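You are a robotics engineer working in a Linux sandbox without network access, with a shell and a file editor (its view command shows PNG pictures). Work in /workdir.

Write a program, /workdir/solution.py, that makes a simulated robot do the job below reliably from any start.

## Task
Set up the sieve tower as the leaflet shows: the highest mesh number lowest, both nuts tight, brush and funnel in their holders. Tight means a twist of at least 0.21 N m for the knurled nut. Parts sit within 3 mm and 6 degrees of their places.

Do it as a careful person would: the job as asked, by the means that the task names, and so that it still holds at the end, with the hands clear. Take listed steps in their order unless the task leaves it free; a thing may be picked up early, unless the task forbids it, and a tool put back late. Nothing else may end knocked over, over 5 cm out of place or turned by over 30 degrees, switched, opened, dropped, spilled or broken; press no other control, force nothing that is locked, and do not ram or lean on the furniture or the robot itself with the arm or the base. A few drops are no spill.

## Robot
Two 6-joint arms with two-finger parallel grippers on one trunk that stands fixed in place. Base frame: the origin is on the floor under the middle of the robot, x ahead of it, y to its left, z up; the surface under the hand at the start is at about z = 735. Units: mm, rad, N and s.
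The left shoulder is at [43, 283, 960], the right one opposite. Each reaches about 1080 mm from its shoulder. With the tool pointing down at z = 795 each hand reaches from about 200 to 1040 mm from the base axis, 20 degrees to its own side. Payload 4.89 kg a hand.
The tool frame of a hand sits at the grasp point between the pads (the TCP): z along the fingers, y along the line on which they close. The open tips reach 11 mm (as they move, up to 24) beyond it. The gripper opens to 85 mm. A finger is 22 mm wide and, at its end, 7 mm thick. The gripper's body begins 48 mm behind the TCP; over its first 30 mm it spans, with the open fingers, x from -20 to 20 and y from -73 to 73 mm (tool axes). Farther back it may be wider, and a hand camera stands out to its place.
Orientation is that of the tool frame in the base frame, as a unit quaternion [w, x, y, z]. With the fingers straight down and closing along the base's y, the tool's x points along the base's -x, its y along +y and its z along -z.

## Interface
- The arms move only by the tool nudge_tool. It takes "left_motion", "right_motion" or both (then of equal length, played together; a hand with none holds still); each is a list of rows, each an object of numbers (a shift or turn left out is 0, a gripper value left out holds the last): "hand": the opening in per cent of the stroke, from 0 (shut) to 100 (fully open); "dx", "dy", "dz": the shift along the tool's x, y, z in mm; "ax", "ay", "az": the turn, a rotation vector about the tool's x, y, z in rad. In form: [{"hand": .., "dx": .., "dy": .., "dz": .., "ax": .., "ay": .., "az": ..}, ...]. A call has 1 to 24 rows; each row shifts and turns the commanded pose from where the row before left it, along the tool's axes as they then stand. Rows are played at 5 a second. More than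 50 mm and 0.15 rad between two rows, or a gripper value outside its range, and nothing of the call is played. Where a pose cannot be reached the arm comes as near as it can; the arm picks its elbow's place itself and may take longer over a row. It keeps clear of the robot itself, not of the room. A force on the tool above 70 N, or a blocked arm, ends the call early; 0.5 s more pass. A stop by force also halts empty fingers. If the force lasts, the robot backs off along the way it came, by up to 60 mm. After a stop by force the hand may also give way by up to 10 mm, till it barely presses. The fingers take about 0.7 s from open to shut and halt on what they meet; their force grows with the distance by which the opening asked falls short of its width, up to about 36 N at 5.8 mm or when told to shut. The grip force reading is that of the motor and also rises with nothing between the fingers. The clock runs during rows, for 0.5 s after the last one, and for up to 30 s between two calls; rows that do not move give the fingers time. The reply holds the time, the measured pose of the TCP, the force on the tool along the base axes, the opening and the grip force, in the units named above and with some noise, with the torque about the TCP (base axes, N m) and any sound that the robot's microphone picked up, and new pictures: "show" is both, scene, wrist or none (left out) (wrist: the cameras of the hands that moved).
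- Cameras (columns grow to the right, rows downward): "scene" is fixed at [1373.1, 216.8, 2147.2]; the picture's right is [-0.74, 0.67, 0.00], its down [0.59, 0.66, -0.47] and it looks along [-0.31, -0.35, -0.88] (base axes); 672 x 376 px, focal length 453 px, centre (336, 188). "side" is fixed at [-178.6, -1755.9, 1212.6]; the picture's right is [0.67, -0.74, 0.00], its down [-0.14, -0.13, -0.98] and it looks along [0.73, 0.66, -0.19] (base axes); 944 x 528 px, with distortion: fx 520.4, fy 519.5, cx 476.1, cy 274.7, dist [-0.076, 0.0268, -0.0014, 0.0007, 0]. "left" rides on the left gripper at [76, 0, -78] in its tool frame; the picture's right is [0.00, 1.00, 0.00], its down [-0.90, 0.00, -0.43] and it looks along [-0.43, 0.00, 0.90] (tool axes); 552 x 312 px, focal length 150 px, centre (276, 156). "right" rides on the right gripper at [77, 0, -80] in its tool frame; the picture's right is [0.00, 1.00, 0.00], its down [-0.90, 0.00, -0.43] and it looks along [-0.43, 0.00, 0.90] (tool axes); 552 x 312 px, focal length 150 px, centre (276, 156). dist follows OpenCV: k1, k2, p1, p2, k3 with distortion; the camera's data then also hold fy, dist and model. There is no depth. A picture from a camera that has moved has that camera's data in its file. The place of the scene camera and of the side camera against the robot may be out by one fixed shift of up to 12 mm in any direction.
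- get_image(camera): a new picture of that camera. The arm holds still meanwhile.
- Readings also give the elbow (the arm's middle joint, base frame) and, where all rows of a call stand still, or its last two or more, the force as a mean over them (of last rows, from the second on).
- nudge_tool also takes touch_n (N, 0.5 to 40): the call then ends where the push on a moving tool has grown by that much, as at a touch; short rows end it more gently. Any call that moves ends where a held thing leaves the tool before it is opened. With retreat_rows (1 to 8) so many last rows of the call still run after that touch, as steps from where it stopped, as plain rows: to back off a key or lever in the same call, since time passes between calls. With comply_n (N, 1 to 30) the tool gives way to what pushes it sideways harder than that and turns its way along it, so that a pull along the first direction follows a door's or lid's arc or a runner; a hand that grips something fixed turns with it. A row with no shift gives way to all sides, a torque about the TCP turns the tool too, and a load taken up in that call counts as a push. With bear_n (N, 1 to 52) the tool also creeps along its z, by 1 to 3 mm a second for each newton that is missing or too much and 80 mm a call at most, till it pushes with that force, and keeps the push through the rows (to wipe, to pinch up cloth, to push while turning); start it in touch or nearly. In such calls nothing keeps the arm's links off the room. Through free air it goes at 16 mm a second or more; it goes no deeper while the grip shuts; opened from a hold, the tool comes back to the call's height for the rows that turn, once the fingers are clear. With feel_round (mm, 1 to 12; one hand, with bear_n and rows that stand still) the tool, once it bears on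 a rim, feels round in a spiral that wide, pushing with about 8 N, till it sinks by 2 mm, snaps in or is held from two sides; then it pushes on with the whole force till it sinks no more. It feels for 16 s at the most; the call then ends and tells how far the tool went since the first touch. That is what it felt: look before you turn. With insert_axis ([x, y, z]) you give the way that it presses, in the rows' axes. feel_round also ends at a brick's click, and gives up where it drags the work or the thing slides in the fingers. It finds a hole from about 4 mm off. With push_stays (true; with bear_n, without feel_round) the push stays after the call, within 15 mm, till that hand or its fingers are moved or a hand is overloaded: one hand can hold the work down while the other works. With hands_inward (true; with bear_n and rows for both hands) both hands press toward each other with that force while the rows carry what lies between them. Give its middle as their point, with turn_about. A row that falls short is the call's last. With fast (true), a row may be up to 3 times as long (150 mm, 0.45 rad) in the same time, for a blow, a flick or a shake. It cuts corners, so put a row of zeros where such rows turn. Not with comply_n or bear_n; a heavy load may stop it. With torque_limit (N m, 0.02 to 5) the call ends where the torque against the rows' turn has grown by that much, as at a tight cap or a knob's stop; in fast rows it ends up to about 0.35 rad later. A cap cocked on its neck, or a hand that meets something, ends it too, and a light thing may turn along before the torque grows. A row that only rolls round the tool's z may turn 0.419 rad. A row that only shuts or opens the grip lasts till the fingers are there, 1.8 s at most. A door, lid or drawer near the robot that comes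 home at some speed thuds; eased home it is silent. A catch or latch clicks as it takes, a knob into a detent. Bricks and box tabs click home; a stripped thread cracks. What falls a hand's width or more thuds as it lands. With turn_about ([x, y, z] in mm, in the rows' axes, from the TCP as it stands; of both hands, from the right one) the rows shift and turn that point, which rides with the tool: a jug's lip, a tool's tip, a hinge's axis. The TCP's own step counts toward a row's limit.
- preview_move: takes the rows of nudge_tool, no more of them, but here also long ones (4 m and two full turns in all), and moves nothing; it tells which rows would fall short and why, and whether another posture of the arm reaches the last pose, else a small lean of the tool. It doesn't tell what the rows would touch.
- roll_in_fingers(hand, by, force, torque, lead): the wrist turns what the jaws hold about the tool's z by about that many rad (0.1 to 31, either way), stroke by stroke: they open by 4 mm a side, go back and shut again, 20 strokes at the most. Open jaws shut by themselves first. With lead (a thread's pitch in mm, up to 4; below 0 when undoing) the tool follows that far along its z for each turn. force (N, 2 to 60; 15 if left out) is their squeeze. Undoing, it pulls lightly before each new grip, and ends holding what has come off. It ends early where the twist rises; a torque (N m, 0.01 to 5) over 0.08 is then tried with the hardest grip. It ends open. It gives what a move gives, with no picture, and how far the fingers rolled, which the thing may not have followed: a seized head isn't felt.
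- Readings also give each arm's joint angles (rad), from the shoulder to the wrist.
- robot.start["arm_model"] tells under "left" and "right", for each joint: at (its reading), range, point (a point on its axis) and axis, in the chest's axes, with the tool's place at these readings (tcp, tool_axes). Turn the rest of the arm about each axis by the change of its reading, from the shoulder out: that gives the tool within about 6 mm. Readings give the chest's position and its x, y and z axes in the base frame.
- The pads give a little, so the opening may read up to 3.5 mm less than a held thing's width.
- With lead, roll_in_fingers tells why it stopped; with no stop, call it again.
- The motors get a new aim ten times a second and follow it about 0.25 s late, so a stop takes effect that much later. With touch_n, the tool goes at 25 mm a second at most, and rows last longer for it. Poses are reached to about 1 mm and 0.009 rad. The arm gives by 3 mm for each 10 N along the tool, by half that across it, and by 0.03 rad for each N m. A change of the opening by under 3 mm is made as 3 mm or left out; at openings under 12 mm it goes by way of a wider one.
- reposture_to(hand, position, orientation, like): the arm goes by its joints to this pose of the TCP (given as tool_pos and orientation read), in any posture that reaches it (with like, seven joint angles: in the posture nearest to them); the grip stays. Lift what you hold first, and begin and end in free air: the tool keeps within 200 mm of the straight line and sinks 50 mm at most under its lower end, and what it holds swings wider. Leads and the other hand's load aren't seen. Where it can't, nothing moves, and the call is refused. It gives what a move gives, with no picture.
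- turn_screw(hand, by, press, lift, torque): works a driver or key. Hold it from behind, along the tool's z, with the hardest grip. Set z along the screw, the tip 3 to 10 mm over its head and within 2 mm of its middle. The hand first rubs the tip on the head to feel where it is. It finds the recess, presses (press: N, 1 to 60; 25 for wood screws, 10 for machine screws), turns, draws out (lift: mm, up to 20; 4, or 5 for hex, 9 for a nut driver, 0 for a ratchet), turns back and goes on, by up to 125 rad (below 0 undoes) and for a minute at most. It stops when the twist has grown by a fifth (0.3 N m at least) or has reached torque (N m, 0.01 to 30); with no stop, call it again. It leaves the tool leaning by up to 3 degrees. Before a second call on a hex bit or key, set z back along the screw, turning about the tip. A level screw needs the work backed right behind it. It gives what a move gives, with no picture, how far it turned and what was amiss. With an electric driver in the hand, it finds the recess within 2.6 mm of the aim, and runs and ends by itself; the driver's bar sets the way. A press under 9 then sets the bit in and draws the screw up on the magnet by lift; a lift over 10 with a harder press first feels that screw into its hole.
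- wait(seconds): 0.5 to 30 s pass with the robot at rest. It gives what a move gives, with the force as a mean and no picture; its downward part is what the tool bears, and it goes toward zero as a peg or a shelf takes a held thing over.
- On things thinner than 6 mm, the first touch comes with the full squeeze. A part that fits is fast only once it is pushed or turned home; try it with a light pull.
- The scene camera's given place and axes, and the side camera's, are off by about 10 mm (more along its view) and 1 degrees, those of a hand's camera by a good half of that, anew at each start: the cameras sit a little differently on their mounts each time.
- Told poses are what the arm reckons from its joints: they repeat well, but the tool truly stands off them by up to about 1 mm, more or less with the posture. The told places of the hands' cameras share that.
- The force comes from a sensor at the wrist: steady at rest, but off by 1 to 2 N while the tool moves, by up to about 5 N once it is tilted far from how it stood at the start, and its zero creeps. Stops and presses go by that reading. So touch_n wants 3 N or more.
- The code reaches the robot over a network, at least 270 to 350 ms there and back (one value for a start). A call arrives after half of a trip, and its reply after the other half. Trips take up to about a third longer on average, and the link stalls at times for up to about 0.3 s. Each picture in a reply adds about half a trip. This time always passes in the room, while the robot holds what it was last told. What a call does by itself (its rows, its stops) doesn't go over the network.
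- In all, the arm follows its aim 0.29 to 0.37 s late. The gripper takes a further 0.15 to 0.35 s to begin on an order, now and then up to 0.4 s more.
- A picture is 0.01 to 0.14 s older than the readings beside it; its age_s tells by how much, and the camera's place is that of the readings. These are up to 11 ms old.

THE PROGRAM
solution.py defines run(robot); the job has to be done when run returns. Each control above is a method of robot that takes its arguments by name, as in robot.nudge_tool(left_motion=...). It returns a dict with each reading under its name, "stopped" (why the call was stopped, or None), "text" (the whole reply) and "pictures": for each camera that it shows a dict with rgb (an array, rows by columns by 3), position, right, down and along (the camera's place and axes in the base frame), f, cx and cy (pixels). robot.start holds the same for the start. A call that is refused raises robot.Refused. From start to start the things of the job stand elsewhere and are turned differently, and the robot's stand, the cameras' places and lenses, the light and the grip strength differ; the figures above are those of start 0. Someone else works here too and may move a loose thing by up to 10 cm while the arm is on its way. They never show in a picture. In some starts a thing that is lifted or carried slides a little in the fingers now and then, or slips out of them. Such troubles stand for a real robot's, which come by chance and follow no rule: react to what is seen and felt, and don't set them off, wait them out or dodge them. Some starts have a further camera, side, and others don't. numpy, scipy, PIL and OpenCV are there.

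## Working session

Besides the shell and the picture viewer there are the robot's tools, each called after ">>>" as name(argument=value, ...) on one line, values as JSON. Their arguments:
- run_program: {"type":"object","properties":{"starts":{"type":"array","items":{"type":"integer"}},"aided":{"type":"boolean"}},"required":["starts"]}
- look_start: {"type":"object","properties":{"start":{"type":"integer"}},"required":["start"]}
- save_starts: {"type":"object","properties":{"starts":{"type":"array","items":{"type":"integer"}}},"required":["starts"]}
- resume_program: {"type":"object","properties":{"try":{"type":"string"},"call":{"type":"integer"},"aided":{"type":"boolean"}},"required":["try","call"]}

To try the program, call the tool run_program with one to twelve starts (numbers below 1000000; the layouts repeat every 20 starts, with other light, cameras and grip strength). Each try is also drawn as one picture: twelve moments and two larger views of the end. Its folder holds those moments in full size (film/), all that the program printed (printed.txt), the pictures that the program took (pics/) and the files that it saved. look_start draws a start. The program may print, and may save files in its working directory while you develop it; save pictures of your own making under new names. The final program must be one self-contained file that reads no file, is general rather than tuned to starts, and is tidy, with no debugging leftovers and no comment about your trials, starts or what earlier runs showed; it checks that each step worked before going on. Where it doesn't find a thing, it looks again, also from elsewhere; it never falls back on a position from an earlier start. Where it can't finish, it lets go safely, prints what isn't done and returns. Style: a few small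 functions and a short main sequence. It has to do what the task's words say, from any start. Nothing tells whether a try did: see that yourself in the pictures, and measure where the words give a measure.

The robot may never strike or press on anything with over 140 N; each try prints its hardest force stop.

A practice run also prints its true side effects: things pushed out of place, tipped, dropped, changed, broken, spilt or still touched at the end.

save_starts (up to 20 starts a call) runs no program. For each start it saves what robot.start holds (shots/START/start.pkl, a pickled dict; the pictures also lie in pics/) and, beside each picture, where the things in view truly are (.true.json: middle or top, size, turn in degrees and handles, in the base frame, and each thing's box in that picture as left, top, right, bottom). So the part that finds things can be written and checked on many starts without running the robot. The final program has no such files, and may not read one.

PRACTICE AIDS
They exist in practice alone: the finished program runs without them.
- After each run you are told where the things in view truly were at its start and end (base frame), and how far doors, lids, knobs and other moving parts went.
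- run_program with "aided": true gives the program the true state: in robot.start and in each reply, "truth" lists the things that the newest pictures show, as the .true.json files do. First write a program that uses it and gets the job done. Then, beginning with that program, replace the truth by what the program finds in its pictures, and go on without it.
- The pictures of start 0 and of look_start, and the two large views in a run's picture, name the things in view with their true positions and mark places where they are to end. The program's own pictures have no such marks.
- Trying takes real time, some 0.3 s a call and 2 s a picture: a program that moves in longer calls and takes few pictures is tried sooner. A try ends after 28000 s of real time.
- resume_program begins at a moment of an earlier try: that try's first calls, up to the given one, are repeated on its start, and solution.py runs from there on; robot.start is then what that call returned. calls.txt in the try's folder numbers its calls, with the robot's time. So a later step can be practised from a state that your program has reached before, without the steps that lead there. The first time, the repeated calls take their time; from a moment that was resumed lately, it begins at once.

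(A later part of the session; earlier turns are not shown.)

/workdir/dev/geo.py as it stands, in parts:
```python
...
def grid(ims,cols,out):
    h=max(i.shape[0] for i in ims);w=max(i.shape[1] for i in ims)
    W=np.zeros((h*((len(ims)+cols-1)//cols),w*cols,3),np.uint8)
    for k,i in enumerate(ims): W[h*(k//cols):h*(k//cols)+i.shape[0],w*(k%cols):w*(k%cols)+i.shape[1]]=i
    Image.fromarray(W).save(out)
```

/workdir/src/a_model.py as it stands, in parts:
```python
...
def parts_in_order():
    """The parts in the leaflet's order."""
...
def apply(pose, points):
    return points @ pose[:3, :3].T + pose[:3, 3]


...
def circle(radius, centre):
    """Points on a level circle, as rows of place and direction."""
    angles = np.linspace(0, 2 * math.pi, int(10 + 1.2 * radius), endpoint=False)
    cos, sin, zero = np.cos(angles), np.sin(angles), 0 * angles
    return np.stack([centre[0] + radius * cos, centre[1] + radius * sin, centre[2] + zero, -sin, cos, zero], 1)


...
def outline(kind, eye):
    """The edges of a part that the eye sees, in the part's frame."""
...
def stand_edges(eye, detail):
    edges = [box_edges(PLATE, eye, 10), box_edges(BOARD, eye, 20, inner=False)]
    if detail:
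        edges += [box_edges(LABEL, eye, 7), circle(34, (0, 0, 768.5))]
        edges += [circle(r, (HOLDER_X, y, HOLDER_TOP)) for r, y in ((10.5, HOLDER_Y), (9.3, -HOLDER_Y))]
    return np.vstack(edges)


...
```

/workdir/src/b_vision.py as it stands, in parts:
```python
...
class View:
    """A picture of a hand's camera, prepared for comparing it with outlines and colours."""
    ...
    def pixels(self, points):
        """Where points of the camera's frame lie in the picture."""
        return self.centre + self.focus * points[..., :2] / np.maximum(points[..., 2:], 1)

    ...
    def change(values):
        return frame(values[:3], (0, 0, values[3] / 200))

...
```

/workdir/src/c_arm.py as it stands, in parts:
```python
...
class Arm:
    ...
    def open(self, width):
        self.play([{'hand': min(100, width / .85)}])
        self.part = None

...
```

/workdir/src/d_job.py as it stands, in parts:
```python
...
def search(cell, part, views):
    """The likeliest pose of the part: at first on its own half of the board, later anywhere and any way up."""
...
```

```bash
cd /workdir; cat src/d_job.py
```

```text
# ---------------------------------------------------------------- getting about

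class Cell:
    """The two arms and the parts."""

    def __init__(self, robot):
        self.arms = [Arm(robot, 'left', 1), Arm(robot, 'right', -1)]
        self.parts, self.working = parts_in_order(), None

    def besides(self, part):
        return [other for other in self.parts if other is not part]

    def use(self, arm):
        """Takes the other arm out of this one's way."""
        other, self.working = self.working, None
        if other not in (None, arm):
            place = apply(inv(other.stand), other.shoulder)[0] + 340, other.side * 340, 1020
            travel(self, other, aimed(place))
        self.working = arm


def travel(cell, arm, target):
    """Brings the hand to the target, over whatever is in the way. A load stays as low as it safely can."""
    if cell.working:
        cell.use(arm)
    load, lowest = [], 880
    if arm.part:
        body = hull(arm.part.kind)
        load = [apply(arm.held, corners(np.ravel([body.min(0), body.max(0)], 'F')))]
        lowest = 790 + arm.pose[2, 3] - apply(arm.pose @ arm.held, body)[:, 2].min()
    space, path = Space(arm, cell.besides(arm.part), arm.opening, load), between(arm.pose, target, 14)
    needed = maximum_filter1d([space.clear_height(pose, lowest) for pose in path], 7)
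    needed = np.minimum(np.maximum.accumulate(needed), np.maximum.accumulate(needed[::-1])[::-1])
    heights = np.maximum(needed, min(arm.pose[2, 3], target[2, 3]))
    for height, leg in itertools.groupby(zip(heights[1:], path[1:]), key=lambda stop: stop[0]):
        end = list(leg)[-1][1]
        change_height(arm, height)
        arm.move(raised(end, height - end[2, 3]), 25 if load else 45)
    if norm(arm.pose[:2, 3] - target[:2, 3]) > 15:
        arm.ease(raised(target, max(0, arm.pose[2, 3] - target[2, 3] - 30)))
    change_height(arm, target[2, 3])


def change_height(arm, height):
    rise = height - arm.pose[2, 3]
    if rise < -2:
        arm.ease(raised(arm.pose, rise))
    elif rise > 2:
        arm.move(raised(arm.pose, rise), 25)


def look_from(cell, arm, tool):
    travel(cell, arm, arm.within_reach(tool))
    return arm.look()


# ---------------------------------------------------------------- finding things

def find_stand(arm):
    """Looks down from high up, from several places if need be, till the stand is seen."""
    for x, y in ((480, 200), (650, 200), (560, 50), (380, 100)):
        arm.move(aimed((x, arm.side * y, 1130), 0, .3))
        match, stand = rough_stand([arm.look()])
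        if match > .5:
            return stand
    raise Trouble('the stand was not found')


def calibrate(cell, arm):
    """Measures the stand's place and the camera's seat from pictures of the stand."""
    s, views = arm.side, []
    high = [(-60, 60, 1120, 0, .2), (0, 0, 990, 0, 0), (0, 20, 990, 1.5, 0), (-30, 60, 990, -.75, .3),
            (0, 20, 990, -1.5, 0), (-130, 100, 990, -.6, -.3)]
    low = [(-130, 100, 880, -.6, -.3), (-130, 0, 880, 0, -.4), (-115, -30, 850, .5, -.45)]
    for stops in (high, low):
        views += [look_from(cell, arm, aimed((x, s * y, z), s * yaw, pitch)) for x, y, z, yaw, pitch in stops]
        if fit_stand(arm, views, True) < .5:
            raise Trouble('the stand could not be measured')
    arm.balance = white_balance(views)


def nearest(views, place):
    return sorted(views, key=lambda view: norm(view.pose[:2, 3] - place[:2]))[:4]


def centre_of(part):
    return apply(part.pose, middle(part.kind))


def search(cell, part, views):
    """The likeliest pose of the part: at first on its own half of the board, later anywhere and any way up."""
    usual, unusual = resting_turns(part.kind)
    taken = [(centre_of(p)[:2], min(p.kind.width, 30) * .8) for p in cell.besides(part) if p.pose is not None]
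    taken += [(place, 20) for place in part.misses[-3:]] + [((0, 0), 20)] * (not part.misses)
    found = []
    for tile in itertools.product((-192, -64, 64), part.side * np.arange(-384 if part.misses else 0, 385, 128)):
        near = nearest(views, np.array(tile))
        for turns in [usual] + [unusual[::2]] * bool(part.misses):
            found += [(likeness(part, near, pose)[0] - .1 * (turns is not usual) - .1 * oddness(part.kind, pose), pose)
                      for pose in candidates(part, near, turns, [tile], 64, 4, taken, keep=1)]
    return max(found, key=lambda f: f[0])[1]


def survey(cell):
    """Looks over the whole board and finds the loose parts that are not where they were last seen."""
    views = []
    for arm in sorted(cell.arms, key=lambda arm: arm is not cell.working):
        views += [look_from(cell, arm, aimed((x, arm.side * y, 1000), 0, .2))
                  for x, y in ((-160, 130), (0, 130), (0, 300), (-160, 300))]
    loose = sorted((part for part in cell.parts if not part.placed), key=lambda part: part.kind is not SIEVE)
    for part in loose:
        if part.pose is not None and likeness(part, nearest(views, centre_of(part)), part.pose)[0] < .25:
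            part.pose = None
    for part in loose:
        if part.pose is None:
            part.pose = search(cell, part, views)


def close_views(cell, part):
    """Two near pictures of the part, from different sides."""
    centre, options = centre_of(part), []
    for arm in cell.arms:
        space = Space(arm, cell.parts, 85)
        for yaw, pitch, away in itertools.product(np.arange(-2, 2.1, .4), (0, -.3, .3, -.6), (75, 130, 220)):
            tool = aimed(centre, yaw, pitch) @ frame(-away * UP)
            strain = space.strain(tool) + away / 20 + 3 * (arm is not cell.working) - arm.side * centre[1] / 30
            options.append((strain, arm, tool, unit(apply(tool, np.array([77, 0, -80])) - centre)))
    strain, arm, first, ray = min(options, key=lambda o: o[0])
    if strain == math.inf:
        raise Trouble(f'the {part.name} is out of reach')
    second = min((o for o in options if o[1] is arm), key=lambda o: o[0] - 12 * min(norm(o[3] - ray), .7))[2]
    return [look_from(cell, arm, tool) for tool in (first, second)]


def goal_of(part):
    return frame(part.goal) @ yawed(math.pi / 2 * (part.kind is CLAMP))


def locate(cell, part):
    """Measures the part's pose from near by. Where it is not as last seen, looks for it anew."""
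    for _ in range(6):
        if part.pose is None:
            survey(cell)
        views, centre = close_views(cell, part), centre_of(part)
        if norm(centre[:2] - part.goal[:2]) < 25:
            poses = [refined(part, views, raised(goal_of(part), height)) for height in (0, 4, 8, 12)]
            part.pose = max(poses, key=lambda pose: exactness(part, views, pose))
            if likeness(part, views, part.pose)[0] > .4:
                return
        part.pose = examine(part, views, centre[:2])
        if likeness(part, views, part.pose)[0] > .4:
            return
        part.pose = None
        part.misses.append(centre[:2])
    raise Trouble(f'the {part.name} was not found')


# ---------------------------------------------------------------- choosing a grasp

def grasp_for(kind, pitch, lying):
    """The tool's pose in the part's frame."""
    height = np.mean(kind.band) if lying else kind.band[0] + 11 * abs(math.sin(pitch)) + 9 * math.cos(pitch)
    return aimed(height * UP, 0, pitch) @ frame((9 - tip_reach(kind.width)) * UP)


def off_ground(tool, kind):
    """The pose, raised as far as keeps the finger tips off the ground."""
    tips = apply(tool, np.vstack([gripper_blocks(kind.width + more)[:2, :4] for more in (0, 16)]))
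    return raised(tool, max(0, (ground(tips, 2) + 2 - tips[..., 2]).max()))


def easiest_hold(space, kind, pose, grasp):
    """Of the turns that leave a part at this pose the same, the easiest to grasp: its strain and pose."""
    flips = [np.eye(4)] + [frame(2 * middle(kind)) @ pitched(math.pi)] * kind.two_way
    level = math.atan2(pose[2, 1], pose[2, 0]) if tilt_of(pose) > .05 and kind is not CLAMP else 0
    options = []
    for flip, angle in itertools.product(flips, np.arange(0, 6.2, math.pi / (1 if kind is CLAMP else 12))):
        turned = pose @ yawed(level + angle) @ flip
        tool = off_ground(turned @ grasp, kind)
        options.append((space.strain(tool) + 2 * (tool - turned @ grasp)[2, 3], turned))
    return min(options, key=lambda o: o[0])


def plan(cell, part, start, end, pitches):
    """The arm, the part's turn and the grasp that bring it most easily from start to end; None if none can."""
    ways = []
    for arm in cell.arms:
        space = Space(arm, cell.besides(part), part.kind.width + 16)
        for pitch in pitches:
            grasp = grasp_for(part.kind, pitch, 1 < tilt_of(start) < 2.1)
            strain, turned = easiest_hold(space, part.kind, start, grasp)
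            if strain < math.inf:
                strain += easiest_hold(space, part.kind, end, grasp)[0] - arm.side * start[1, 3] / 30
                ways.append((strain, arm, turned, grasp))
    best = min(ways, key=lambda way: way[0], default=[math.inf])
    return best[1:] if best[0] < math.inf else None


def free_places(cell, part, turns):
    """Poses in which the part could be set on the board, those before the stand first."""
    points, body = Space(cell.arms[0], cell.besides(part), 85).points, hull(part.kind)
    spots = itertools.product(range(-140, 60, 45), range(-315, 316, 45), [0])
    for spot, turn in itertools.product(sorted(spots, key=lambda spot: math.dist(spot, (-140, 0, 0))), turns):
        pose = frame(spot) @ turn @ frame(-middle(part.kind))
        filled = apply(pose, body)
        if (inside(BOARD, filled, -15).all() and not inside(PLATE, filled, 20).any()
                and cdist(filled[:, :2], points[:, :2]).min() > 30):
            yield raised(pose, BOARD[5] - filled[:, 2].min())


def next_move(cell, part):
    """Where to bring the part and how: to its goal if one sure grasp does that, else to a free place first."""
    kind, goal, upright = part.kind, goal_of(part), abs(part.pose[2, 2])
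    slender = kind in (FUNNEL, BRUSH)
    way = (slender or upright > .993) and plan(cell, part, part.pose, goal, kind.pitches)
    if way:
        return goal, way
    to_tip = upright < .5 and not slender     # set down at a slant, it falls on its face
    turns = around(.7, 8) if to_tip else [yawed(math.pi / 2)] + around(1.5, 6) * slender
    for rest in itertools.islice(free_places(cell, part, turns), 50):
        way = plan(cell, part, part.pose, rest, ANY_PITCH)
        if way and (to_tip or plan(cell, part, rest, goal, kind.pitches)):
            return rest, way
    raise Trouble(f'no way was found to grasp the {part.name}')


# ---------------------------------------------------------------- handling

def check_grip(arm, part):
    if not -5 < arm.opening - part.kind.width < 3:
        raise Trouble(f'the {part.name} is not rightly between the fingers')


def pick(cell, part, arm, pose, grasp):
    """Goes down to the part, makes sure that it is still there, and grips it."""
    kind = part.kind
    arm.open(kind.width + 16)
    travel(cell, arm, raised(off_ground(pose @ grasp, kind), 30))
    arm.ease(off_ground(pose @ grasp, kind), 5)
    views = [arm.look()]
    seen = refined(part, views, pose, LEVEL)
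    if likeness(part, views, seen)[0] < .25 or norm(seen[:3, 3] - pose[:3, 3]) > 5:
        raise Trouble(f'the {part.name} has moved')
    arm.settle(off_ground(seen @ grasp, kind))
    arm.play([{'hand': kind.squeeze}])
    arm.part, arm.held = part, inv(arm.pose) @ seen
    check_grip(arm, part)


def measure_hold(arm):
    """Sees how the part now sits in the fingers; it may have slid."""
    part, views = arm.part, [arm.look()]
    return refined(part, views, arm.pose @ arm.held, (.1, 1e6, .1, 1e6, 3, 1e6))


def seat(arm, kind, tool):
    """Lowers the part into its seat. Where it stands on a rim instead, feels for the way in."""
    def seated(play=2):
        return arm.pose[2, 3] - tool[2, 3] < play + 8 * (kind is NUT)

    def press(x=0, y=0):
        arm.move(frame((x, y, -5)) @ tool, 2, touch_n=5)
        return seated()

    if press() or press():
        return
    if kind in (SIEVE, LID):
        for angle in np.arange(0, 6, math.pi / 3):
            x, y = 1.8 * math.cos(angle), 1.8 * math.sin(angle)
            arm.settle(frame((x, y, kind.depth + 4)) @ tool)
            if press(x, y):
                return
    else:
        for _ in range(2):
            arm.play([{}, {}], bear_n=10, feel_round=3, insert_axis=(-tool[2, :3]).tolist())
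            arm.move(raised(arm.pose, tool[2, 3] - 5 - arm.pose[2, 3]), 2, touch_n=5)
            if seated():
                return
    if not seated(4.5):
        raise Trouble('the part did not go into its seat')


def put(cell, arm, end):
    """Carries the held part to the pose, sets it down and lets go."""
    part, kind = arm.part, arm.part.kind
    at_goal = np.allclose(end, goal_of(part))
    strain, end = easiest_hold(Space(arm, cell.besides(part), kind.width + 16), kind, end, inv(arm.held))
    if strain == math.inf:
        raise Trouble(f'the {part.name} cannot be set down as it is held')
    travel(cell, arm, raised(off_ground(end @ inv(arm.held), kind), kind.depth * at_goal + 16))
    check_grip(arm, part)
    if at_goal:
        arm.held = inv(arm.pose) @ measure_hold(arm)
        arm.settle(raised(end @ inv(arm.held), kind.depth + 7))
        seat(arm, kind, end @ inv(arm.held))
    else:
        arm.move(raised(arm.pose, -24), 2, touch_n=4)
    part.pose = end
    arm.open(kind.width + 16)


def tighten(cell, nut):
    """Runs the nut down its rod and tightens it."""
    pose = frame((*nut.goal[:2], centre_of(nut)[2] - middle(NUT)[2]))
    way = plan(cell, nut, pose, pose, NUT.pitches)
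    if not way:
        raise Trouble(f'the {nut.name} is out of reach')
    arm, pose, grasp = way
    arm.open(NUT.width + 14)
    travel(cell, arm, pose @ grasp)
    arm.settle(pose @ grasp)
    for _ in range(6):
        arm.reply = arm.robot.roll_in_fingers(hand=arm.name, by=25, force=15, torque=.28, lead=1.25)
        if 'rose to the torque' in arm.reply['text']:
            arm.open(NUT.width + 14)
            return
    raise Trouble(f'the {nut.name} did not come tight')


def is_at_goal(part, above=0):
    """Whether the part was seen upright at its goal, or at most so much above it."""
    x, y, z = centre_of(part) - middle(part.kind) - part.goal
    return math.hypot(x, y) < 3 and -3 < z < 3 + above and abs(part.pose[2, 2]) > math.cos(.1)


def let_go(cell):
    """Sets down whatever a hand still holds: on a free place, or failing that where it is."""
    arm = cell.working
    part = arm.part
    if part and arm.opening > max(part.kind.squeeze * .85 + .8, 4):
        try:
            put(cell, arm, next(free_places(cell, part, [yawed(math.pi / 2)])))
        except (Trouble, StopIteration):
            arm.move(raised(arm.pose, TABLE_TOP - arm.pose[2, 3]), 5, touch_n=4)
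    elif part:
        part.pose = frame((*(arm.pose @ arm.held)[:2, 3], BOARD[5]))
    arm.open(max(arm.opening + 16, 45))


def install(cell, part):
    """Works on the part till it is seen at its goal, and, if it is a nut, tight."""
    tight = part.kind is not NUT
    for _ in range(12):
        try:
            locate(cell, part)
            if tight and is_at_goal(part):
                part.pose, part.placed = goal_of(part), True
                return
            if part.kind is NUT and is_at_goal(part, 12):
                tighten(cell, part)
                tight = True
            else:
                end, way = next_move(cell, part)
                pick(cell, part, *way)
                put(cell, way[0], end)
        except (Trouble, cell.working.robot.Refused) as trouble:
            print(f'{part.name}: {trouble}')
            let_go(cell)
    raise Trouble(f'the {part.name} could not be put in its place')


def prepare(cell):
    """Finds the stand, lets each arm measure it, and finds the parts."""
    left, right = cell.arms
    right.move(aimed((400, -330, 1050)))
    left.stand = find_stand(left)
    for arm in cell.arms:
        arm.stand = left.stand
        cell.use(arm)
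        calibrate(cell, arm)
    survey(cell)


def run(robot):
    cell = Cell(robot)
    try:
        prepare(cell)
        for part in cell.parts:
            install(cell, part)
    except (Trouble, robot.Refused) as trouble:
        print(f'Stopped: {trouble}')
    cell.use(None)
    undone = [part.name for part in cell.parts if not part.placed]
    print('Not done: ' + ', '.join(undone) if undone else 'The sieve tower is set up.')
```

```bash
cd /workdir; cat dev/off.py dev/geo.py dev/sum.py dev/ed.py dev/t6.py; ls runs | tail -20
```

```text
import sys,pickle,time,types; sys.path.insert(0,'dev')
import numpy as np, cv2
np.set_printoptions(precision=2,suppress=True,linewidth=190)
exec(open('src/a_model.py').read()+open('src/b_vision.py').read())
from geo import grid
class FA:
    def __init__(s,side): s.side=side; s.stand=np.eye(4); s.mount=np.zeros(6); s.opening=85; s.balance=np.ones(3)
    def view(s,l):
        T=np.eye(4); T[:3,:3]=l['R']; T[:3,3]=l['p']; s.pose=inv(s.stand)@T; s.opening=l.get('w',85); v=View(s,l['pic']); v.l=l; return v
def overlay(v,items,s=3,box=None,mask=False):
    im=cv2.resize((v.rgb*255).astype(np.uint8),None,fx=s,fy=s,interpolation=cv2.INTER_CUBIC); U=[]
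    if mask:
        m=cv2.resize(v.free,None,fx=s,fy=s,interpolation=cv2.INTER_NEAREST); im[(cv2.dilate(m,np.ones((3,3)))-m)>0]=(255,0,255)
    for kind,pose in items:
        eye=(inv(pose)@v.pose)[:3,3]; e=stand_edges(eye,True) if kind is None else outline(kind,eye)
        uv=v.pixels(apply(inv(v.pose)@pose,e[:,:3])); U.append(uv)
        for u in (uv+.5)*s:
            if np.abs(u).max()<1e4: cv2.circle(im,(int(u[0]),int(u[1])),1,(0,255,0),-1)
    if box:
        m=(U[0].min(0)+U[0].max(0))/2; a=np.clip(((m-box/2)*s).astype(int),0,[552*s-box*s,312*s-box*s]); im=im[a[1]:a[1]+box*s,a[0]:a[0]+box*s]
    return im
TN={'catch pan':'catch pan','sieve 325':'purple sieve','sieve 200':'blue sieve','sieve 150':'teal sieve','sieve 100':'green sieve','sieve 80':'yellow sieve','sieve 60':'orange sieve','sieve 40':'red sieve','lid':'sieve lid','clamp bar':'clamp bar','right buffer':'rubber buffer','left buffer':'rubber buffer','right nut':'knurled nut','left nut':'knurled nut','funnel':'powder funnel','brush':'sieve brush'}
def things(T): return T['things'] if isinstance(T,dict) else T
def versus(part,pose,arm,T):
    c=apply(arm.stand@pose,middle(part.kind)); L=[t for t in things(T) if t['name']==TN[part.name]]
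    if not L: return np.full(3,np.nan),0,-1
    t=min(L,key=lambda t:norm(c-t['centre'])); return c-t['centre'],round(math.degrees(tilt_of(pose))),t['tilt']
import numpy as np, json
from PIL import Image
def load(f):
    f=f.replace('.png','')
    d=json.load(open(f+'.json')); d={k:(np.array(v,float) if isinstance(v,list) else v) for k,v in d.items()}
    d['rgb']=np.array(Image.open(f+'.png').convert('RGB')); return d
def ray(c,u,v):
    d=c['along']+c['right']*(u-c['cx'])/c['f']+c['down']*(v-c['cy'])/c['f']; return d/np.linalg.norm(d)
def tri(obs):
    A=np.zeros((3,3));b=np.zeros(3)
    for c,u,v in obs:
        d=ray(c,u,v);M=np.eye(3)-np.outer(d,d);A+=M;b+=M@c['position']
    return np.linalg.solve(A,b)
def onz(c,u,v,z):
    d=ray(c,u,v); return c['position']+d*(z-c['position'][2])/d[2]
def proj(c,P):
    d=np.asarray(P,float)-c['position']; z=d@c['along']
    return np.stack([c['cx']+c['f']*(d@c['right'])/z,c['cy']+c['f']*(d@c['down'])/z],-1)
import cv2,pickle
def ortho(c,x0,x1,y0,y1,z,s=2):
    X,Y=np.meshgrid(np.arange(x1,x0,-1/s),np.arange(y1,y0,-1/s),indexing='ij')
    uv=proj(c,np.stack([X,Y,np.full_like(X,z)],-1)).astype(np.float32)
    return cv2.remap(c['rgb'],uv[...,0]-.5,uv[...,1]-.5,cv2.INTER_CUBIC)
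def grid(ims,cols,out):
    h=max(i.shape[0] for i in ims);w=max(i.shape[1] for i in ims)
    W=np.zeros((h*((len(ims)+cols-1)//cols),w*cols,3),np.uint8)
    for k,i in enumerate(ims): W[h*(k//cols):h*(k//cols)+i.shape[0],w*(k%cols):w*(k%cols)+i.shape[1]]=i
    Image.fromarray(W).save(out)
import sys,re,glob
import numpy as np
for d in sys.argv[1:]:
    print('#####',d); cur=[]; 
    def flush():
        if not cur: return
        txt=''.join(cur); nut='nut' in cur[0]
        odd=len(re.findall('located',txt))!=2+nut or re.search(r'TROUBLE|MISS|SOUND|survey|Error|truetilt [1-9]\d',txt) or re.search(r'seated calls ([5-9]|\d\d)',txt)
        for l in cur:
            m=re.search(r'err \[([^\]]*)\]',l)
            if m and np.abs(np.array(m.group(1).split(),float)).max()>2.7: odd=True
            m=re.search(r'change \[([^\]]*)\]',l)
            if m and np.abs(np.array(m.group(1).split(),float)).max()>2: odd=True
        if odd: print(re.sub(' +',' ',txt).replace('; the commanded pose is now the measured one',''),end='')
    for l in open(d+'/dbg.txt'):
        if l.startswith('=='): flush(); cur=[l]
        elif l.startswith('END'): flush(); cur=[]; print(l,end='')
        elif cur: cur.append(l)
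        elif l.startswith('cal') or re.search('Error|TROUBLE|STOP',l) or ('search' in l and (float(l.split()[-1])<.45)): print(re.sub(' +',' ',l),end='')
    flush()
def ed(f,*pairs):
    s=open('/workdir/src/'+f if '/' not in f else f).read()
    for a,b in zip(pairs[::2],pairs[1::2]):
        assert s.count(a)==1,(f,s.count(a),a)
        s=s.replace(a,b)
    open('/workdir/src/'+f if '/' not in f else f,'w').write(s)
def cut(f,a,b,new):
    p='/workdir/src/'+f if '/' not in f else f; s=open(p).read(); i=s.index(a); j=s.index(b,i+1) if b else len(s)
    open(p,'w').write(s[:i]+new+s[j:])
import sys,pickle,json,time,glob
exec(open('solution.py').read().split('# ================= DEBUG')[0])
np.set_printoptions(precision=0,suppress=True,linewidth=190)
TN={'catch pan':'catch pan','sieve 325':'purple sieve','sieve 200':'blue sieve','sieve 150':'teal sieve','sieve 100':'green sieve','sieve 80':'yellow sieve','sieve 60':'orange sieve','sieve 40':'red sieve','lid':'sieve lid','clamp bar':'clamp bar','right buffer':'rubber buffer','left buffer':'rubber buffer','right nut':'knurled nut','left nut':'knurled nut','funnel':'powder funnel','brush':'sieve brush'}
class R: pass
for s in map(int,sys.argv[1:]):
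    r=R(); r.start=pickle.load(open(f'shots/{s}/start.pkl','rb')); cell=Cell(r)
    if s==0: print(cell.arms[0].wrist(cell.arms[0].pose),cell.arms[1].wrist(cell.arms[1].pose))
    T={}
    for f in glob.glob(f'shots/{s}/pics/*.true.json'):
        for t in json.load(open(f))['things']: T[t['name'],tuple(t['centre'])]=t
    T=list(T.values()); b=[t for t in T if t['name']=='sieve brush'][0]['centre']; O=np.array([b[0]-4,b[1]+304.6,0])
    for a in cell.arms: a.stand=frame(O)
    for p in cell.parts:
        L=[t for t in T if t['name']==TN[p.name]]
        if not L: continue
        t=L[0]; T.remove(t); c=np.array(t['centre'])-O; turn=yawed(math.radians(t['yaw'])*(p.kind is CLAMP))
        if t['tilt']>3 and t['tilt']<170:
            d=min(((abs(c[0]-BOARD[0]),math.pi),(abs(c[0]-BOARD[1]),0),(abs(c[1]-400),math.pi/2),(abs(c[1]+400),-math.pi/2)))[1]
            turn=yawed(d)@pitched(math.radians(t['tilt']))
        p.pose=frame(c)@turn@frame(-middle(p.kind))
    out=[]; t0=time.time()
    for p in cell.parts:
        if p.pose is None: continue
        txt=''
        for k in range(3):
            try: end,(arm,pose,grasp)=next_move(cell,p)
            except Trouble as e: txt+=' FAIL'+str(centre_of(p)); break
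            sp=Space(arm,cell.besides(p),p.kind.width+16); s1=sp.strain(off_ground(pose@grasp,p.kind)); s2,e=easiest_hold(sp,p.kind,end,grasp); A=np.degrees(angles_of(pose@grasp)); B=np.degrees(angles_of(e@grasp))
            txt+=f" {arm.name[0]}({norm(A[:2]):.0f},{A[2]:.0f}|{s1:.0f})>({norm(B[:2]):.0f},{B[2]:.0f}|{s2:.0f})"; p.pose=end
            if np.allclose(end,goal_of(p)): break
        out.append(p.name.replace('sieve ','')+txt)
    print(s,O[:2],round(time.time()-t0),'; '.join(out))
006_start13
006_start14
006_start16
006_start7
007_start0
008_start0
009_start4
010_start4
011_start4
012_start4
013_start4
014_start4
015_start2
015_start4
016_start0
016_start11
016_start13
016_start14
016_start16
016_start7
```

```bash
cd /workdir; grep -n "== right nut" -A 32 runs/016_start7/dbg.txt | cut -c1-330 | head -60; ls runs/016_start7 | head
```

```text
116:== right nut call 786 clock 1594 real 1908
117-  located [105, 106] right [-153.  -368.7  753.5] tilt 0 like 0.87 ex 0.75 err [-0.7 -0.4  0.8] truetilt 0 
118-  plan right to [  0. -70. 935.] angles [-0.   0.   0.3]
119-  picked 107 w 25.9 shift [ 0.8 -0.  -0. ] err [ 0.1 -0.4  0.8] truetilt 0
120-  hold 108 w 25.9 change [ 0.6 -0.  -0.6 -0.   0.1  0. ] err [ 0.6  0.7 -1.1] truetilt 0 angles [-0.5 -0.2  0.1]
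121-  seated calls 2 [1.2 1.  6.9] F [4.2, 0.9, -0.9]
122-  located [109, 110] right [ -0.6 -69.8 949.7] tilt 4 like 0.70 ex 0.68 err [-1.2 -0.5  1. ] truetilt 0 
123-   roll [475.8, 28.3, 965.3] ['clock: 1767.8', 'fingers rolled: 17.802', 'strokes: 7']
124-   roll [475.7, 28.0, 962.4] ['clock: 1831.4', 'fingers rolled: 15.708', 'strokes: 6']
125-   roll [476.0, 28.3, 962.1] ['clock: 1869.0', 'fingers rolled: 4.189', 'strokes: 4', 'stopped: the twist at the wrist rose to the torque asked for']
126-  located [111, 112] right [  0.4 -69.5 940.9] tilt 2 like 0.73 ex 0.71 err [-0.2 -0.2 -0.9] truetilt 0 GOAL
127-== left nut call 848 clock 1883 real 2797
128-  located [113, 114] right [-215.9 -305.2  748.3] tilt 89 like 0.61 ex 0.67 err [-0.6  0.1  0.6] truetilt 90 
129-  plan right to [-140.     4.2  756. ] angles [-2.8 31.8  5. ]
130-  picked 115 w 25.9 shift [-0.  -0.3  4.1] err [-0.6 -0.2  4.7] truetilt 90
131-  located [116, 117] right [-140.1    1.4  753.5] tilt 0 like 0.79 ex 0.65 err [-0.6 -0.2  0.8] truetilt 180 
132-  plan left to [  0.  70. 935.] angles [ 0.   0.  15.3]
133-  picked 118 w 27.5 shift [ 0.7  0.  -0. ] err [ 0.8 -0.2  0.8] truetilt 180
134-  hold 119 w 27.5 change [ 1.1 -0.  -1.2  0.   0.2  0. ] err [ 1.7 -0.6 -1.5] truetilt 180 angles [0.1 0.  0.3]
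135-   STOP 927 stopped in row 2 (left hand): it sank and bears again, or is held from two sides; the commanded pose is now the measured one
136-  seated calls 4 [ 0.6  0.6 -1.3] F [0.2, -0.1, 0.4]
137-  located [120, 121] left [ -0.7  70.2 940.7] tilt 2 like 0.67 ex 0.69 err [ 0.6 -0.7 -1. ] truetilt 180 GOAL
138-   roll [475.8, 168.6, 960.0] ['clock: 2148.9', 'fingers rolled: 18.675', 'strokes: 7']
139-   roll [476.3, 168.2, 962.1] ['clock: 2213.7', 'fingers rolled: 15.708', 'strokes: 6']
140-   roll [475.3, 167.4, 963.3] ['clock: 2277.9', 'fingers rolled: 15.708', 'strokes: 6']
141-   roll [476.3, 167.5, 964.5] ['clock: 2342.7', 'fingers rolled: 15.708', 'strokes: 6']
142-   roll [475.8, 167.4, 966.8] ['clock: 2407.0', 'fingers rolled: 15.708', 'strokes: 6']
143-   roll [475.7, 168.0, 967.7] ['clock: 2471.6', 'fingers rolled: 15.708', 'strokes: 6']
144-  TROUBLE 948 <run_path>.Trouble: the left nut did not come tight [ -0.6  70.9 967.4] w 39.2
145-  located [122, 123] left [  0.7  70.4 942.3] tilt 1 like 0.69 ex 0.66 err [ 0.  -0.5  0.6] truetilt 180 GOAL
146-   roll [476.2, 168.5, 961.1] ['clock: 2574.7', 'fingers rolled: 18.675', 'strokes: 7']
147-   roll [476.3, 168.2, 961.5] ['clock: 2638.2', 'fingers rolled: 15.708', 'strokes: 6']
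148-   roll [475.5, 167.2, 963.9] ['clock: 2701.8', 'fingers rolled: 15.708', 'strokes: 6']
calls.txt
dbg.txt
film
film.png
log.pkl
pics
printed.txt
solution.py
```

```bash
cd /workdir; cat > dev/L.py <<'E'
# offline helpers for logs of the dev build
import sys,pickle,time,types; sys.path.insert(0,'dev')
import numpy as np, cv2
np.set_printoptions(precision=2,suppress=True,linewidth=190)
exec(open('src/a_model.py').read()+open('src/b_vision.py').read()+open('src/c_arm.py').read()+open('src/d_job.py').read())
from geo import grid
TN={'catch pan':'catch pan','sieve 325':'purple sieve','sieve 200':'blue sieve','sieve 150':'teal sieve','sieve 100':'green sieve','sieve 80':'yellow sieve','sieve 60':'orange sieve','sieve 40':'red sieve','lid':'sieve lid','clamp bar':'clamp bar','right buffer':'rubber buffer','left buffer':'rubber buffer','right nut':'knurled nut','left nut':'knurled nut','funnel':'powder funnel','brush':'sieve brush'}
PARTS={p.name:p for p in parts_in_order()}
def load(run): return pickle.load(open(f'runs/{run}/log.pkl','rb'))['log']
def view(l):
    a=types.SimpleNamespace(stand=l['stand'],mount=l['mount'],balance=l['balance'],opening=l['w'],pose=inv(l['stand'])@l['T'],held=l['held'],name=l['side'])
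    v=View(a,dict(l['pic'],rgb=cv2.imdecode(l['pic']['rgb'],1))); v.l=l; return v
def things(l,name=None):
    T=l['truth']; T=T['things'] if isinstance(T,dict) else T or []
    return [t for t in T if name is None or t['name']==TN.get(name,name)]
def true_centre(l,name,near):
    L=[apply(inv(l['stand']),np.array(t['centre'],float)) for t in things(l,name)]
    return min(L,key=lambda c:norm(c-near)) if L else None
def crop(v,place,box=60,s=5,items=()):
    im=cv2.resize((v.rgb*255).astype(np.uint8),None,fx=s,fy=s,interpolation=cv2.INTER_CUBIC)
    for (kind,pose),col in zip(items,((0,255,0),(255,0,0),(0,0,255))):
        eye=(inv(pose)@v.pose)[:3,3]; e=stand_edges(eye,True) if kind is None else outline(kind,eye)
        for u in (v.pixels(apply(inv(v.pose)@pose,e[:,:3]))+.5)*s:
            if np.abs(u).max()<1e4: cv2.circle(im,(int(u[0]),int(u[1])),1,col,-1)
    m=v.pixels(apply(inv(v.pose),np.array(place,float))); a=np.clip(((m-box/2)*s).astype(int),0,[552*s-box*s,312*s-box*s])
    return np.ascontiguousarray(im[a[1]:a[1]+box*s,a[0]:a[0]+box*s])
E
cat > dev/u1.py <<'E'
exec(open('dev/L.py').read())
L=load('016_start7'); ims=[]
for n,near in ((105,(-153,-368,753)),(106,(-153,-368,753)),(107,(-153,-368,753)),(108,(0,-70,970)),(113,(-216,-305,748)),(114,(-216,-305,748)),(115,(-216,-305,748)),(119,(0,70,970)),(116,(-140,0,753)),(117,(-140,0,753)),(118,(-140,0,753)),(120,(0,70,941))):
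    v=view(L[n]); c=true_centre(L[n],'left nut',near); ims.append(crop(v,c,56,6))
grid(ims,4,'v/a.png')
print(things(L[113],'left nut'))
E
OMP_NUM_THREADS=1 python3 dev/u1.py
```

```text
[{'name': 'knurled nut', 'centre': [476.0, 28.0, 942.0], 'size': [28.0, 28.0, 13.0], 'yaw': 12.0, 'tilt': 0, 'foot_top_z': [935.0, 948.0]}, {'name': 'knurled nut', 'centre': [260.0, -208.0, 748.0], 'size': [28.0, 28.0, 13.0], 'yaw': 96.0, 'tilt': 90, 'foot_top_z': [730.0, 766.0]}]
```

View /workdir/v/a.png

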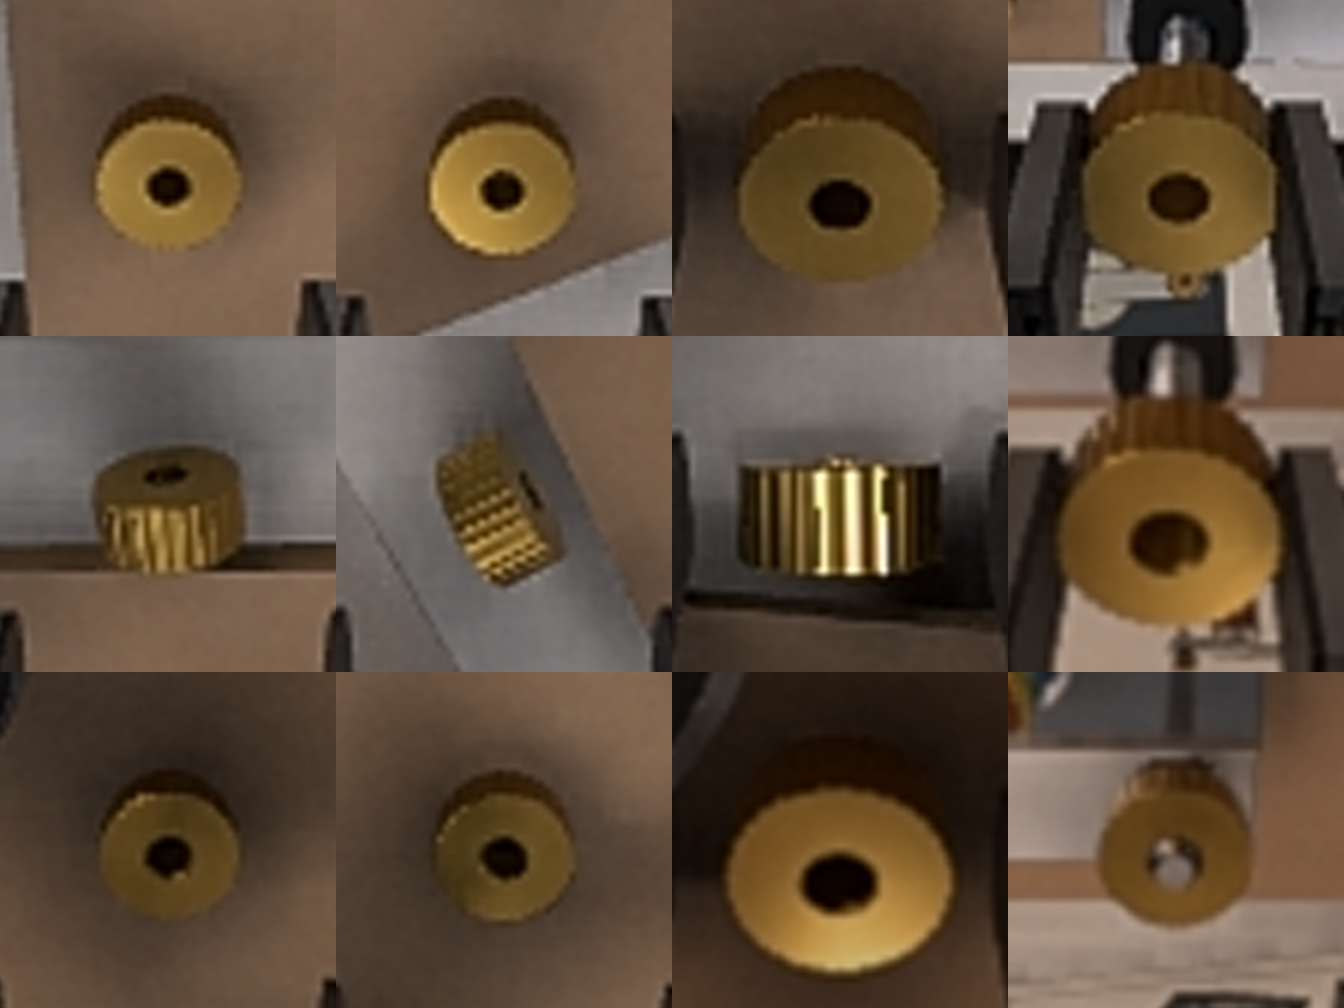

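```bash
cd /workdir; cat > dev/u2.py <<'E'
import re,glob,collections
import numpy as np
np.set_printoptions(precision=1,suppress=True,linewidth=200)
G={'catch pan':776,'lid':900,'clamp bar':918,'right buffer':929,'left buffer':929,'right nut':941.5,'left nut':941.5,'funnel':796,'brush':810.75}
for i,m in enumerate((325,200,150,100,80,60,40)): G[f'sieve {m}']=793.5+15*i
S=collections.defaultdict(list); H=collections.defaultdict(list); Z=collections.defaultdict(list)
for d in sorted(glob.glob('runs/01[56]_*')):
    seen=0
    for l in open(d+'/dbg.txt'):
        if l.startswith('=='): part=l[3:l.index(' call')]; seen=0
        k=re.sub(r'right |left | \d+','',part) if 'part' in dir() else ''
        m=re.search(r'located.*?\] \w+ \[([^\]]*)\] tilt (\d+) like (\S+) ex (\S+) err \[([^\]]*)\] truetilt (\d+)',l)
        if m:
            c=np.array(m[1].split(),float); e=np.array(m[5].split(),float)
            if abs(c[2]-G[part])<15 and abs(c[0])<70 and abs(c[1])<80 and seen<3: seen+=1; S[k].append([c[2]-G[part],int(m[2]),float(m[3]),*e,int(m[6])])
        m=re.search(r'hold.*change \[([^\]]*)\] err \[([^\]]*)\]',l)
        if m: H[k].append([*np.array(m[1].split(),float)[[0,2,4]],*np.array(m[2].split(),float)])
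        m=re.search(r'seated calls (\d+) \[([^\]]*)\]',l)
        if m: Z[k].append([int(m[1]),np.array(m[2].split(),float)[2]])
for k in S:
    a=np.array(S[k]); print(k,len(a),'dz,tilt,like,err,truetilt'); print('  p5',np.percentile(a,5,0),'p50',np.median(a,0),'max',a.max(0),'sd',a.std(0))
    a=np.array(H[k]); print('  hold change(x,z,ay),err: med',np.median(a,0),'min',a.min(0),'max',a.max(0))
    a=np.array(Z[k]); print('  seat calls',np.bincount(a[:,0].astype(int)).nonzero()[0],np.bincount(a[:,0].astype(int))[np.bincount(a[:,0].astype(int)).nonzero()[0]],'dz',np.percentile(a[:,1],[0,10,50,90,100]))
E
python3 dev/u2.py; grep -h "END\|^== " runs/015_start4/dbg.txt | awk '{printf "%s ",$0; if(NR%3==0)print ""}'
```

```text
catch pan 8 dz,tilt,like,err,truetilt
  p5 [ 0.4  1.   0.7 -1.5 -1.6  0.6  0. ] p50 [ 0.7  1.   0.7 -0.4 -0.9  1.2  0. ] max [ 3.   2.   0.8  2.1 -0.   3.1  0. ] sd [1.1 0.3 0.  1.1 0.5 1.  0. ]
  hold change(x,z,ay),err: med [-0.1  0.2 -0.3 -0.9 -0.3  0.6] min [-0.9 -1.3 -0.7 -1.9 -1.3 -1.1] max [1.2 1.3 0.3 1.8 1.4 1.9]
  seat calls [1 2 4] [5 1 2] dz [-0.5  0.1  0.8  1.9  2. ]
sieve 56 dz,tilt,like,err,truetilt
  p5 [-0.7  1.   0.8 -1.7 -1.2 -1.   0. ] p50 [ 0.1  1.   0.8 -0.1 -0.2 -0.2  0. ] max [2.2 3.  0.9 1.4 2.2 1.8 0. ] sd [0.5 0.6 0.  0.9 0.6 0.6 0. ]
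  hold change(x,z,ay),err: med [ 0.1  0.  -0.2 -0.6 -0.1  0.2] min [-0.9 -1.4 -1.2 -2.  -1.9 -6. ] max [1.5 2.1 0.3 1.7 1.6 2.3]
  seat calls [ 1  7 32] [53  2  1] dz [-1.6 -0.3  0.4  1.2  2.3]
lid 8 dz,tilt,like,err,truetilt
  p5 [-0.4  1.   0.7 -0.2 -1.2  0.1  0. ] p50 [ 0.3  2.   0.7  0.3 -0.5  0.5  0. ] max [1.4 3.  0.7 1.  0.1 1.6 0. ] sd [0.5 0.7 0.  0.4 0.4 0.5 0. ]
  hold change(x,z,ay),err: med [-0.1 -0.3 -0.1  0.2 -0.2 -0.2] min [-0.6 -0.9 -0.2 -1.2 -1.8 -0.7] max [0.5 1.1 0.2 0.5 0.5 1.4]
  seat calls [1] [8] dz [-0.6 -0.5 -0.3  0.8  1.4]
clamp bar 7 dz,tilt,like,err,truetilt
  p5 [-0.4  0.   0.6 -1.2 -1.4 -0.4  0. ] p50 [-0.1  0.   0.7 -0.4 -0.2  0.6  0. ] max [0.6 1.  0.7 1.4 0.5 0.9 0. ] sd [0.3 0.3 0.  0.8 0.7 0.5 0. ]
  hold change(x,z,ay),err: med [ 0.   0.  -0.2 -0.7 -0.1  0.8] min [-0.7 -3.6 -0.5 -1.4 -1.3 -0.1] max [0.9 1.4 0.6 0.5 0.8 5.9]
  seat calls [1 2 4 6] [2 1 3 1] dz [-0.4 -0.2  0.   2.6  3.7]
buffer 14 dz,tilt,like,err,truetilt
  p5 [-0.5  0.7  0.6 -1.2 -1.5 -0.5  0. ] p50 [ 0.2  1.5  0.6 -0.2 -0.1  0.5  0. ] max [  1.3   5.    0.7   1.1   0.8   1.7 180. ] sd [ 0.5  1.2  0.   0.7  0.7  0.7 46.4]
  hold change(x,z,ay),err: med [ 0.2 -0.5  0.  -0.2 -0.2 -0.6] min [-0.4 -1.2 -0.  -1.8 -2.1 -1.8] max [ 1.5  0.9 -0.   0.4  1.1  0.6]
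  seat calls [1 2 4] [8 1 5] dz [-2.7 -2.  -0.7 -0.1  0.2]
nut 26 dz,tilt,like,err,truetilt
  p5 [-1.5  1.   0.7 -1.2 -0.9 -1.9  0. ] p50 [ 3.5  2.   0.7  0.  -0.4 -0.9  0. ] max [  8.2   7.    0.8   1.2   0.5   1.  180. ] sd [ 3.8  1.6  0.   0.7  0.5  0.8 57.5]
  hold change(x,z,ay),err: med [ 0.5 -0.5  0.1  0.3  0.2 -0.5] min [-0.1 -1.2 -0.  -0.6 -1.4 -1.5] max [1.1 0.1 0.2 1.7 1.1 0.8]
  seat calls [1 2 4] [7 4 1] dz [-1.3  6.7  7.4  7.7  7.8]
funnel 3 dz,tilt,like,err,truetilt
  p5 [ 0.   1.1  0.5 -0.8 -0.1 -0.   0. ] p50 [ 0.2  2.   0.6 -0.7  0.5  0.8  0. ] max [0.5 2.  0.6 1.3 1.  0.9 0. ] sd [0.2 0.5 0.  1.  0.5 0.4 0. ]
  hold change(x,z,ay),err: med [ 0.7 -0.1 -0.2  0.3 -0.2  0.4] min [ 0.3 -0.3 -1.1  0.3 -0.8 -0.7] max [ 1.7  0.9 -0.1  0.8 -0.1  0.8]
  seat calls [1] [3] dz [-0.9 -0.8 -0.4  0.1  0.2]
brush 3 dz,tilt,like,err,truetilt
  p5 [-0.5  0.2  0.5 -1.5 -0.5 -0.7  0. ] p50 [-0.   2.   0.5 -0.8  0.1 -0.2  0. ] max [0.1 3.  0.6 0.5 0.9 0.2 0. ] sd [0.3 1.2 0.  0.9 0.6 0.4 0. ]
  hold change(x,z,ay),err: med [-0.4  0.   0.   1.6 -0.1 -0.1] min [-1.1 -0.4 -0.1  0.9 -1.  -0.9] max [0.2 0.  0.1 1.7 1.  0.3]
  seat calls [1 4] [2 1] dz [-0.6 -0.5 -0.1  0.1  0.1]
== catch pan call 104 clock 178 real 158 == sieve 325 call 149 clock 286 real 257 == sieve 200 call 196 clock 380 real 351 
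== sieve 150 call 253 clock 491 real 460 == sieve 100 call 304 clock 586 real 550 == sieve 80 call 358 clock 692 real 659 
== sieve 60 call 410 clock 794 real 760 == sieve 40 call 460 clock 892 real 854 == lid call 508 clock 980 real 959 
== clamp bar call 556 clock 1074 real 1062 == right buffer call 610 clock 1180 real 1219 == left buffer call 656 clock 1274 real 1325 
== right nut call 710 clock 1384 real 1518 == left nut call 775 clock 1667 real 2223 == funnel call 845 clock 1964 real 2966 
== brush call 888 clock 2053 real 3079 END calls 941 clock 2159 real 3212 pics 127 undone [] 
```

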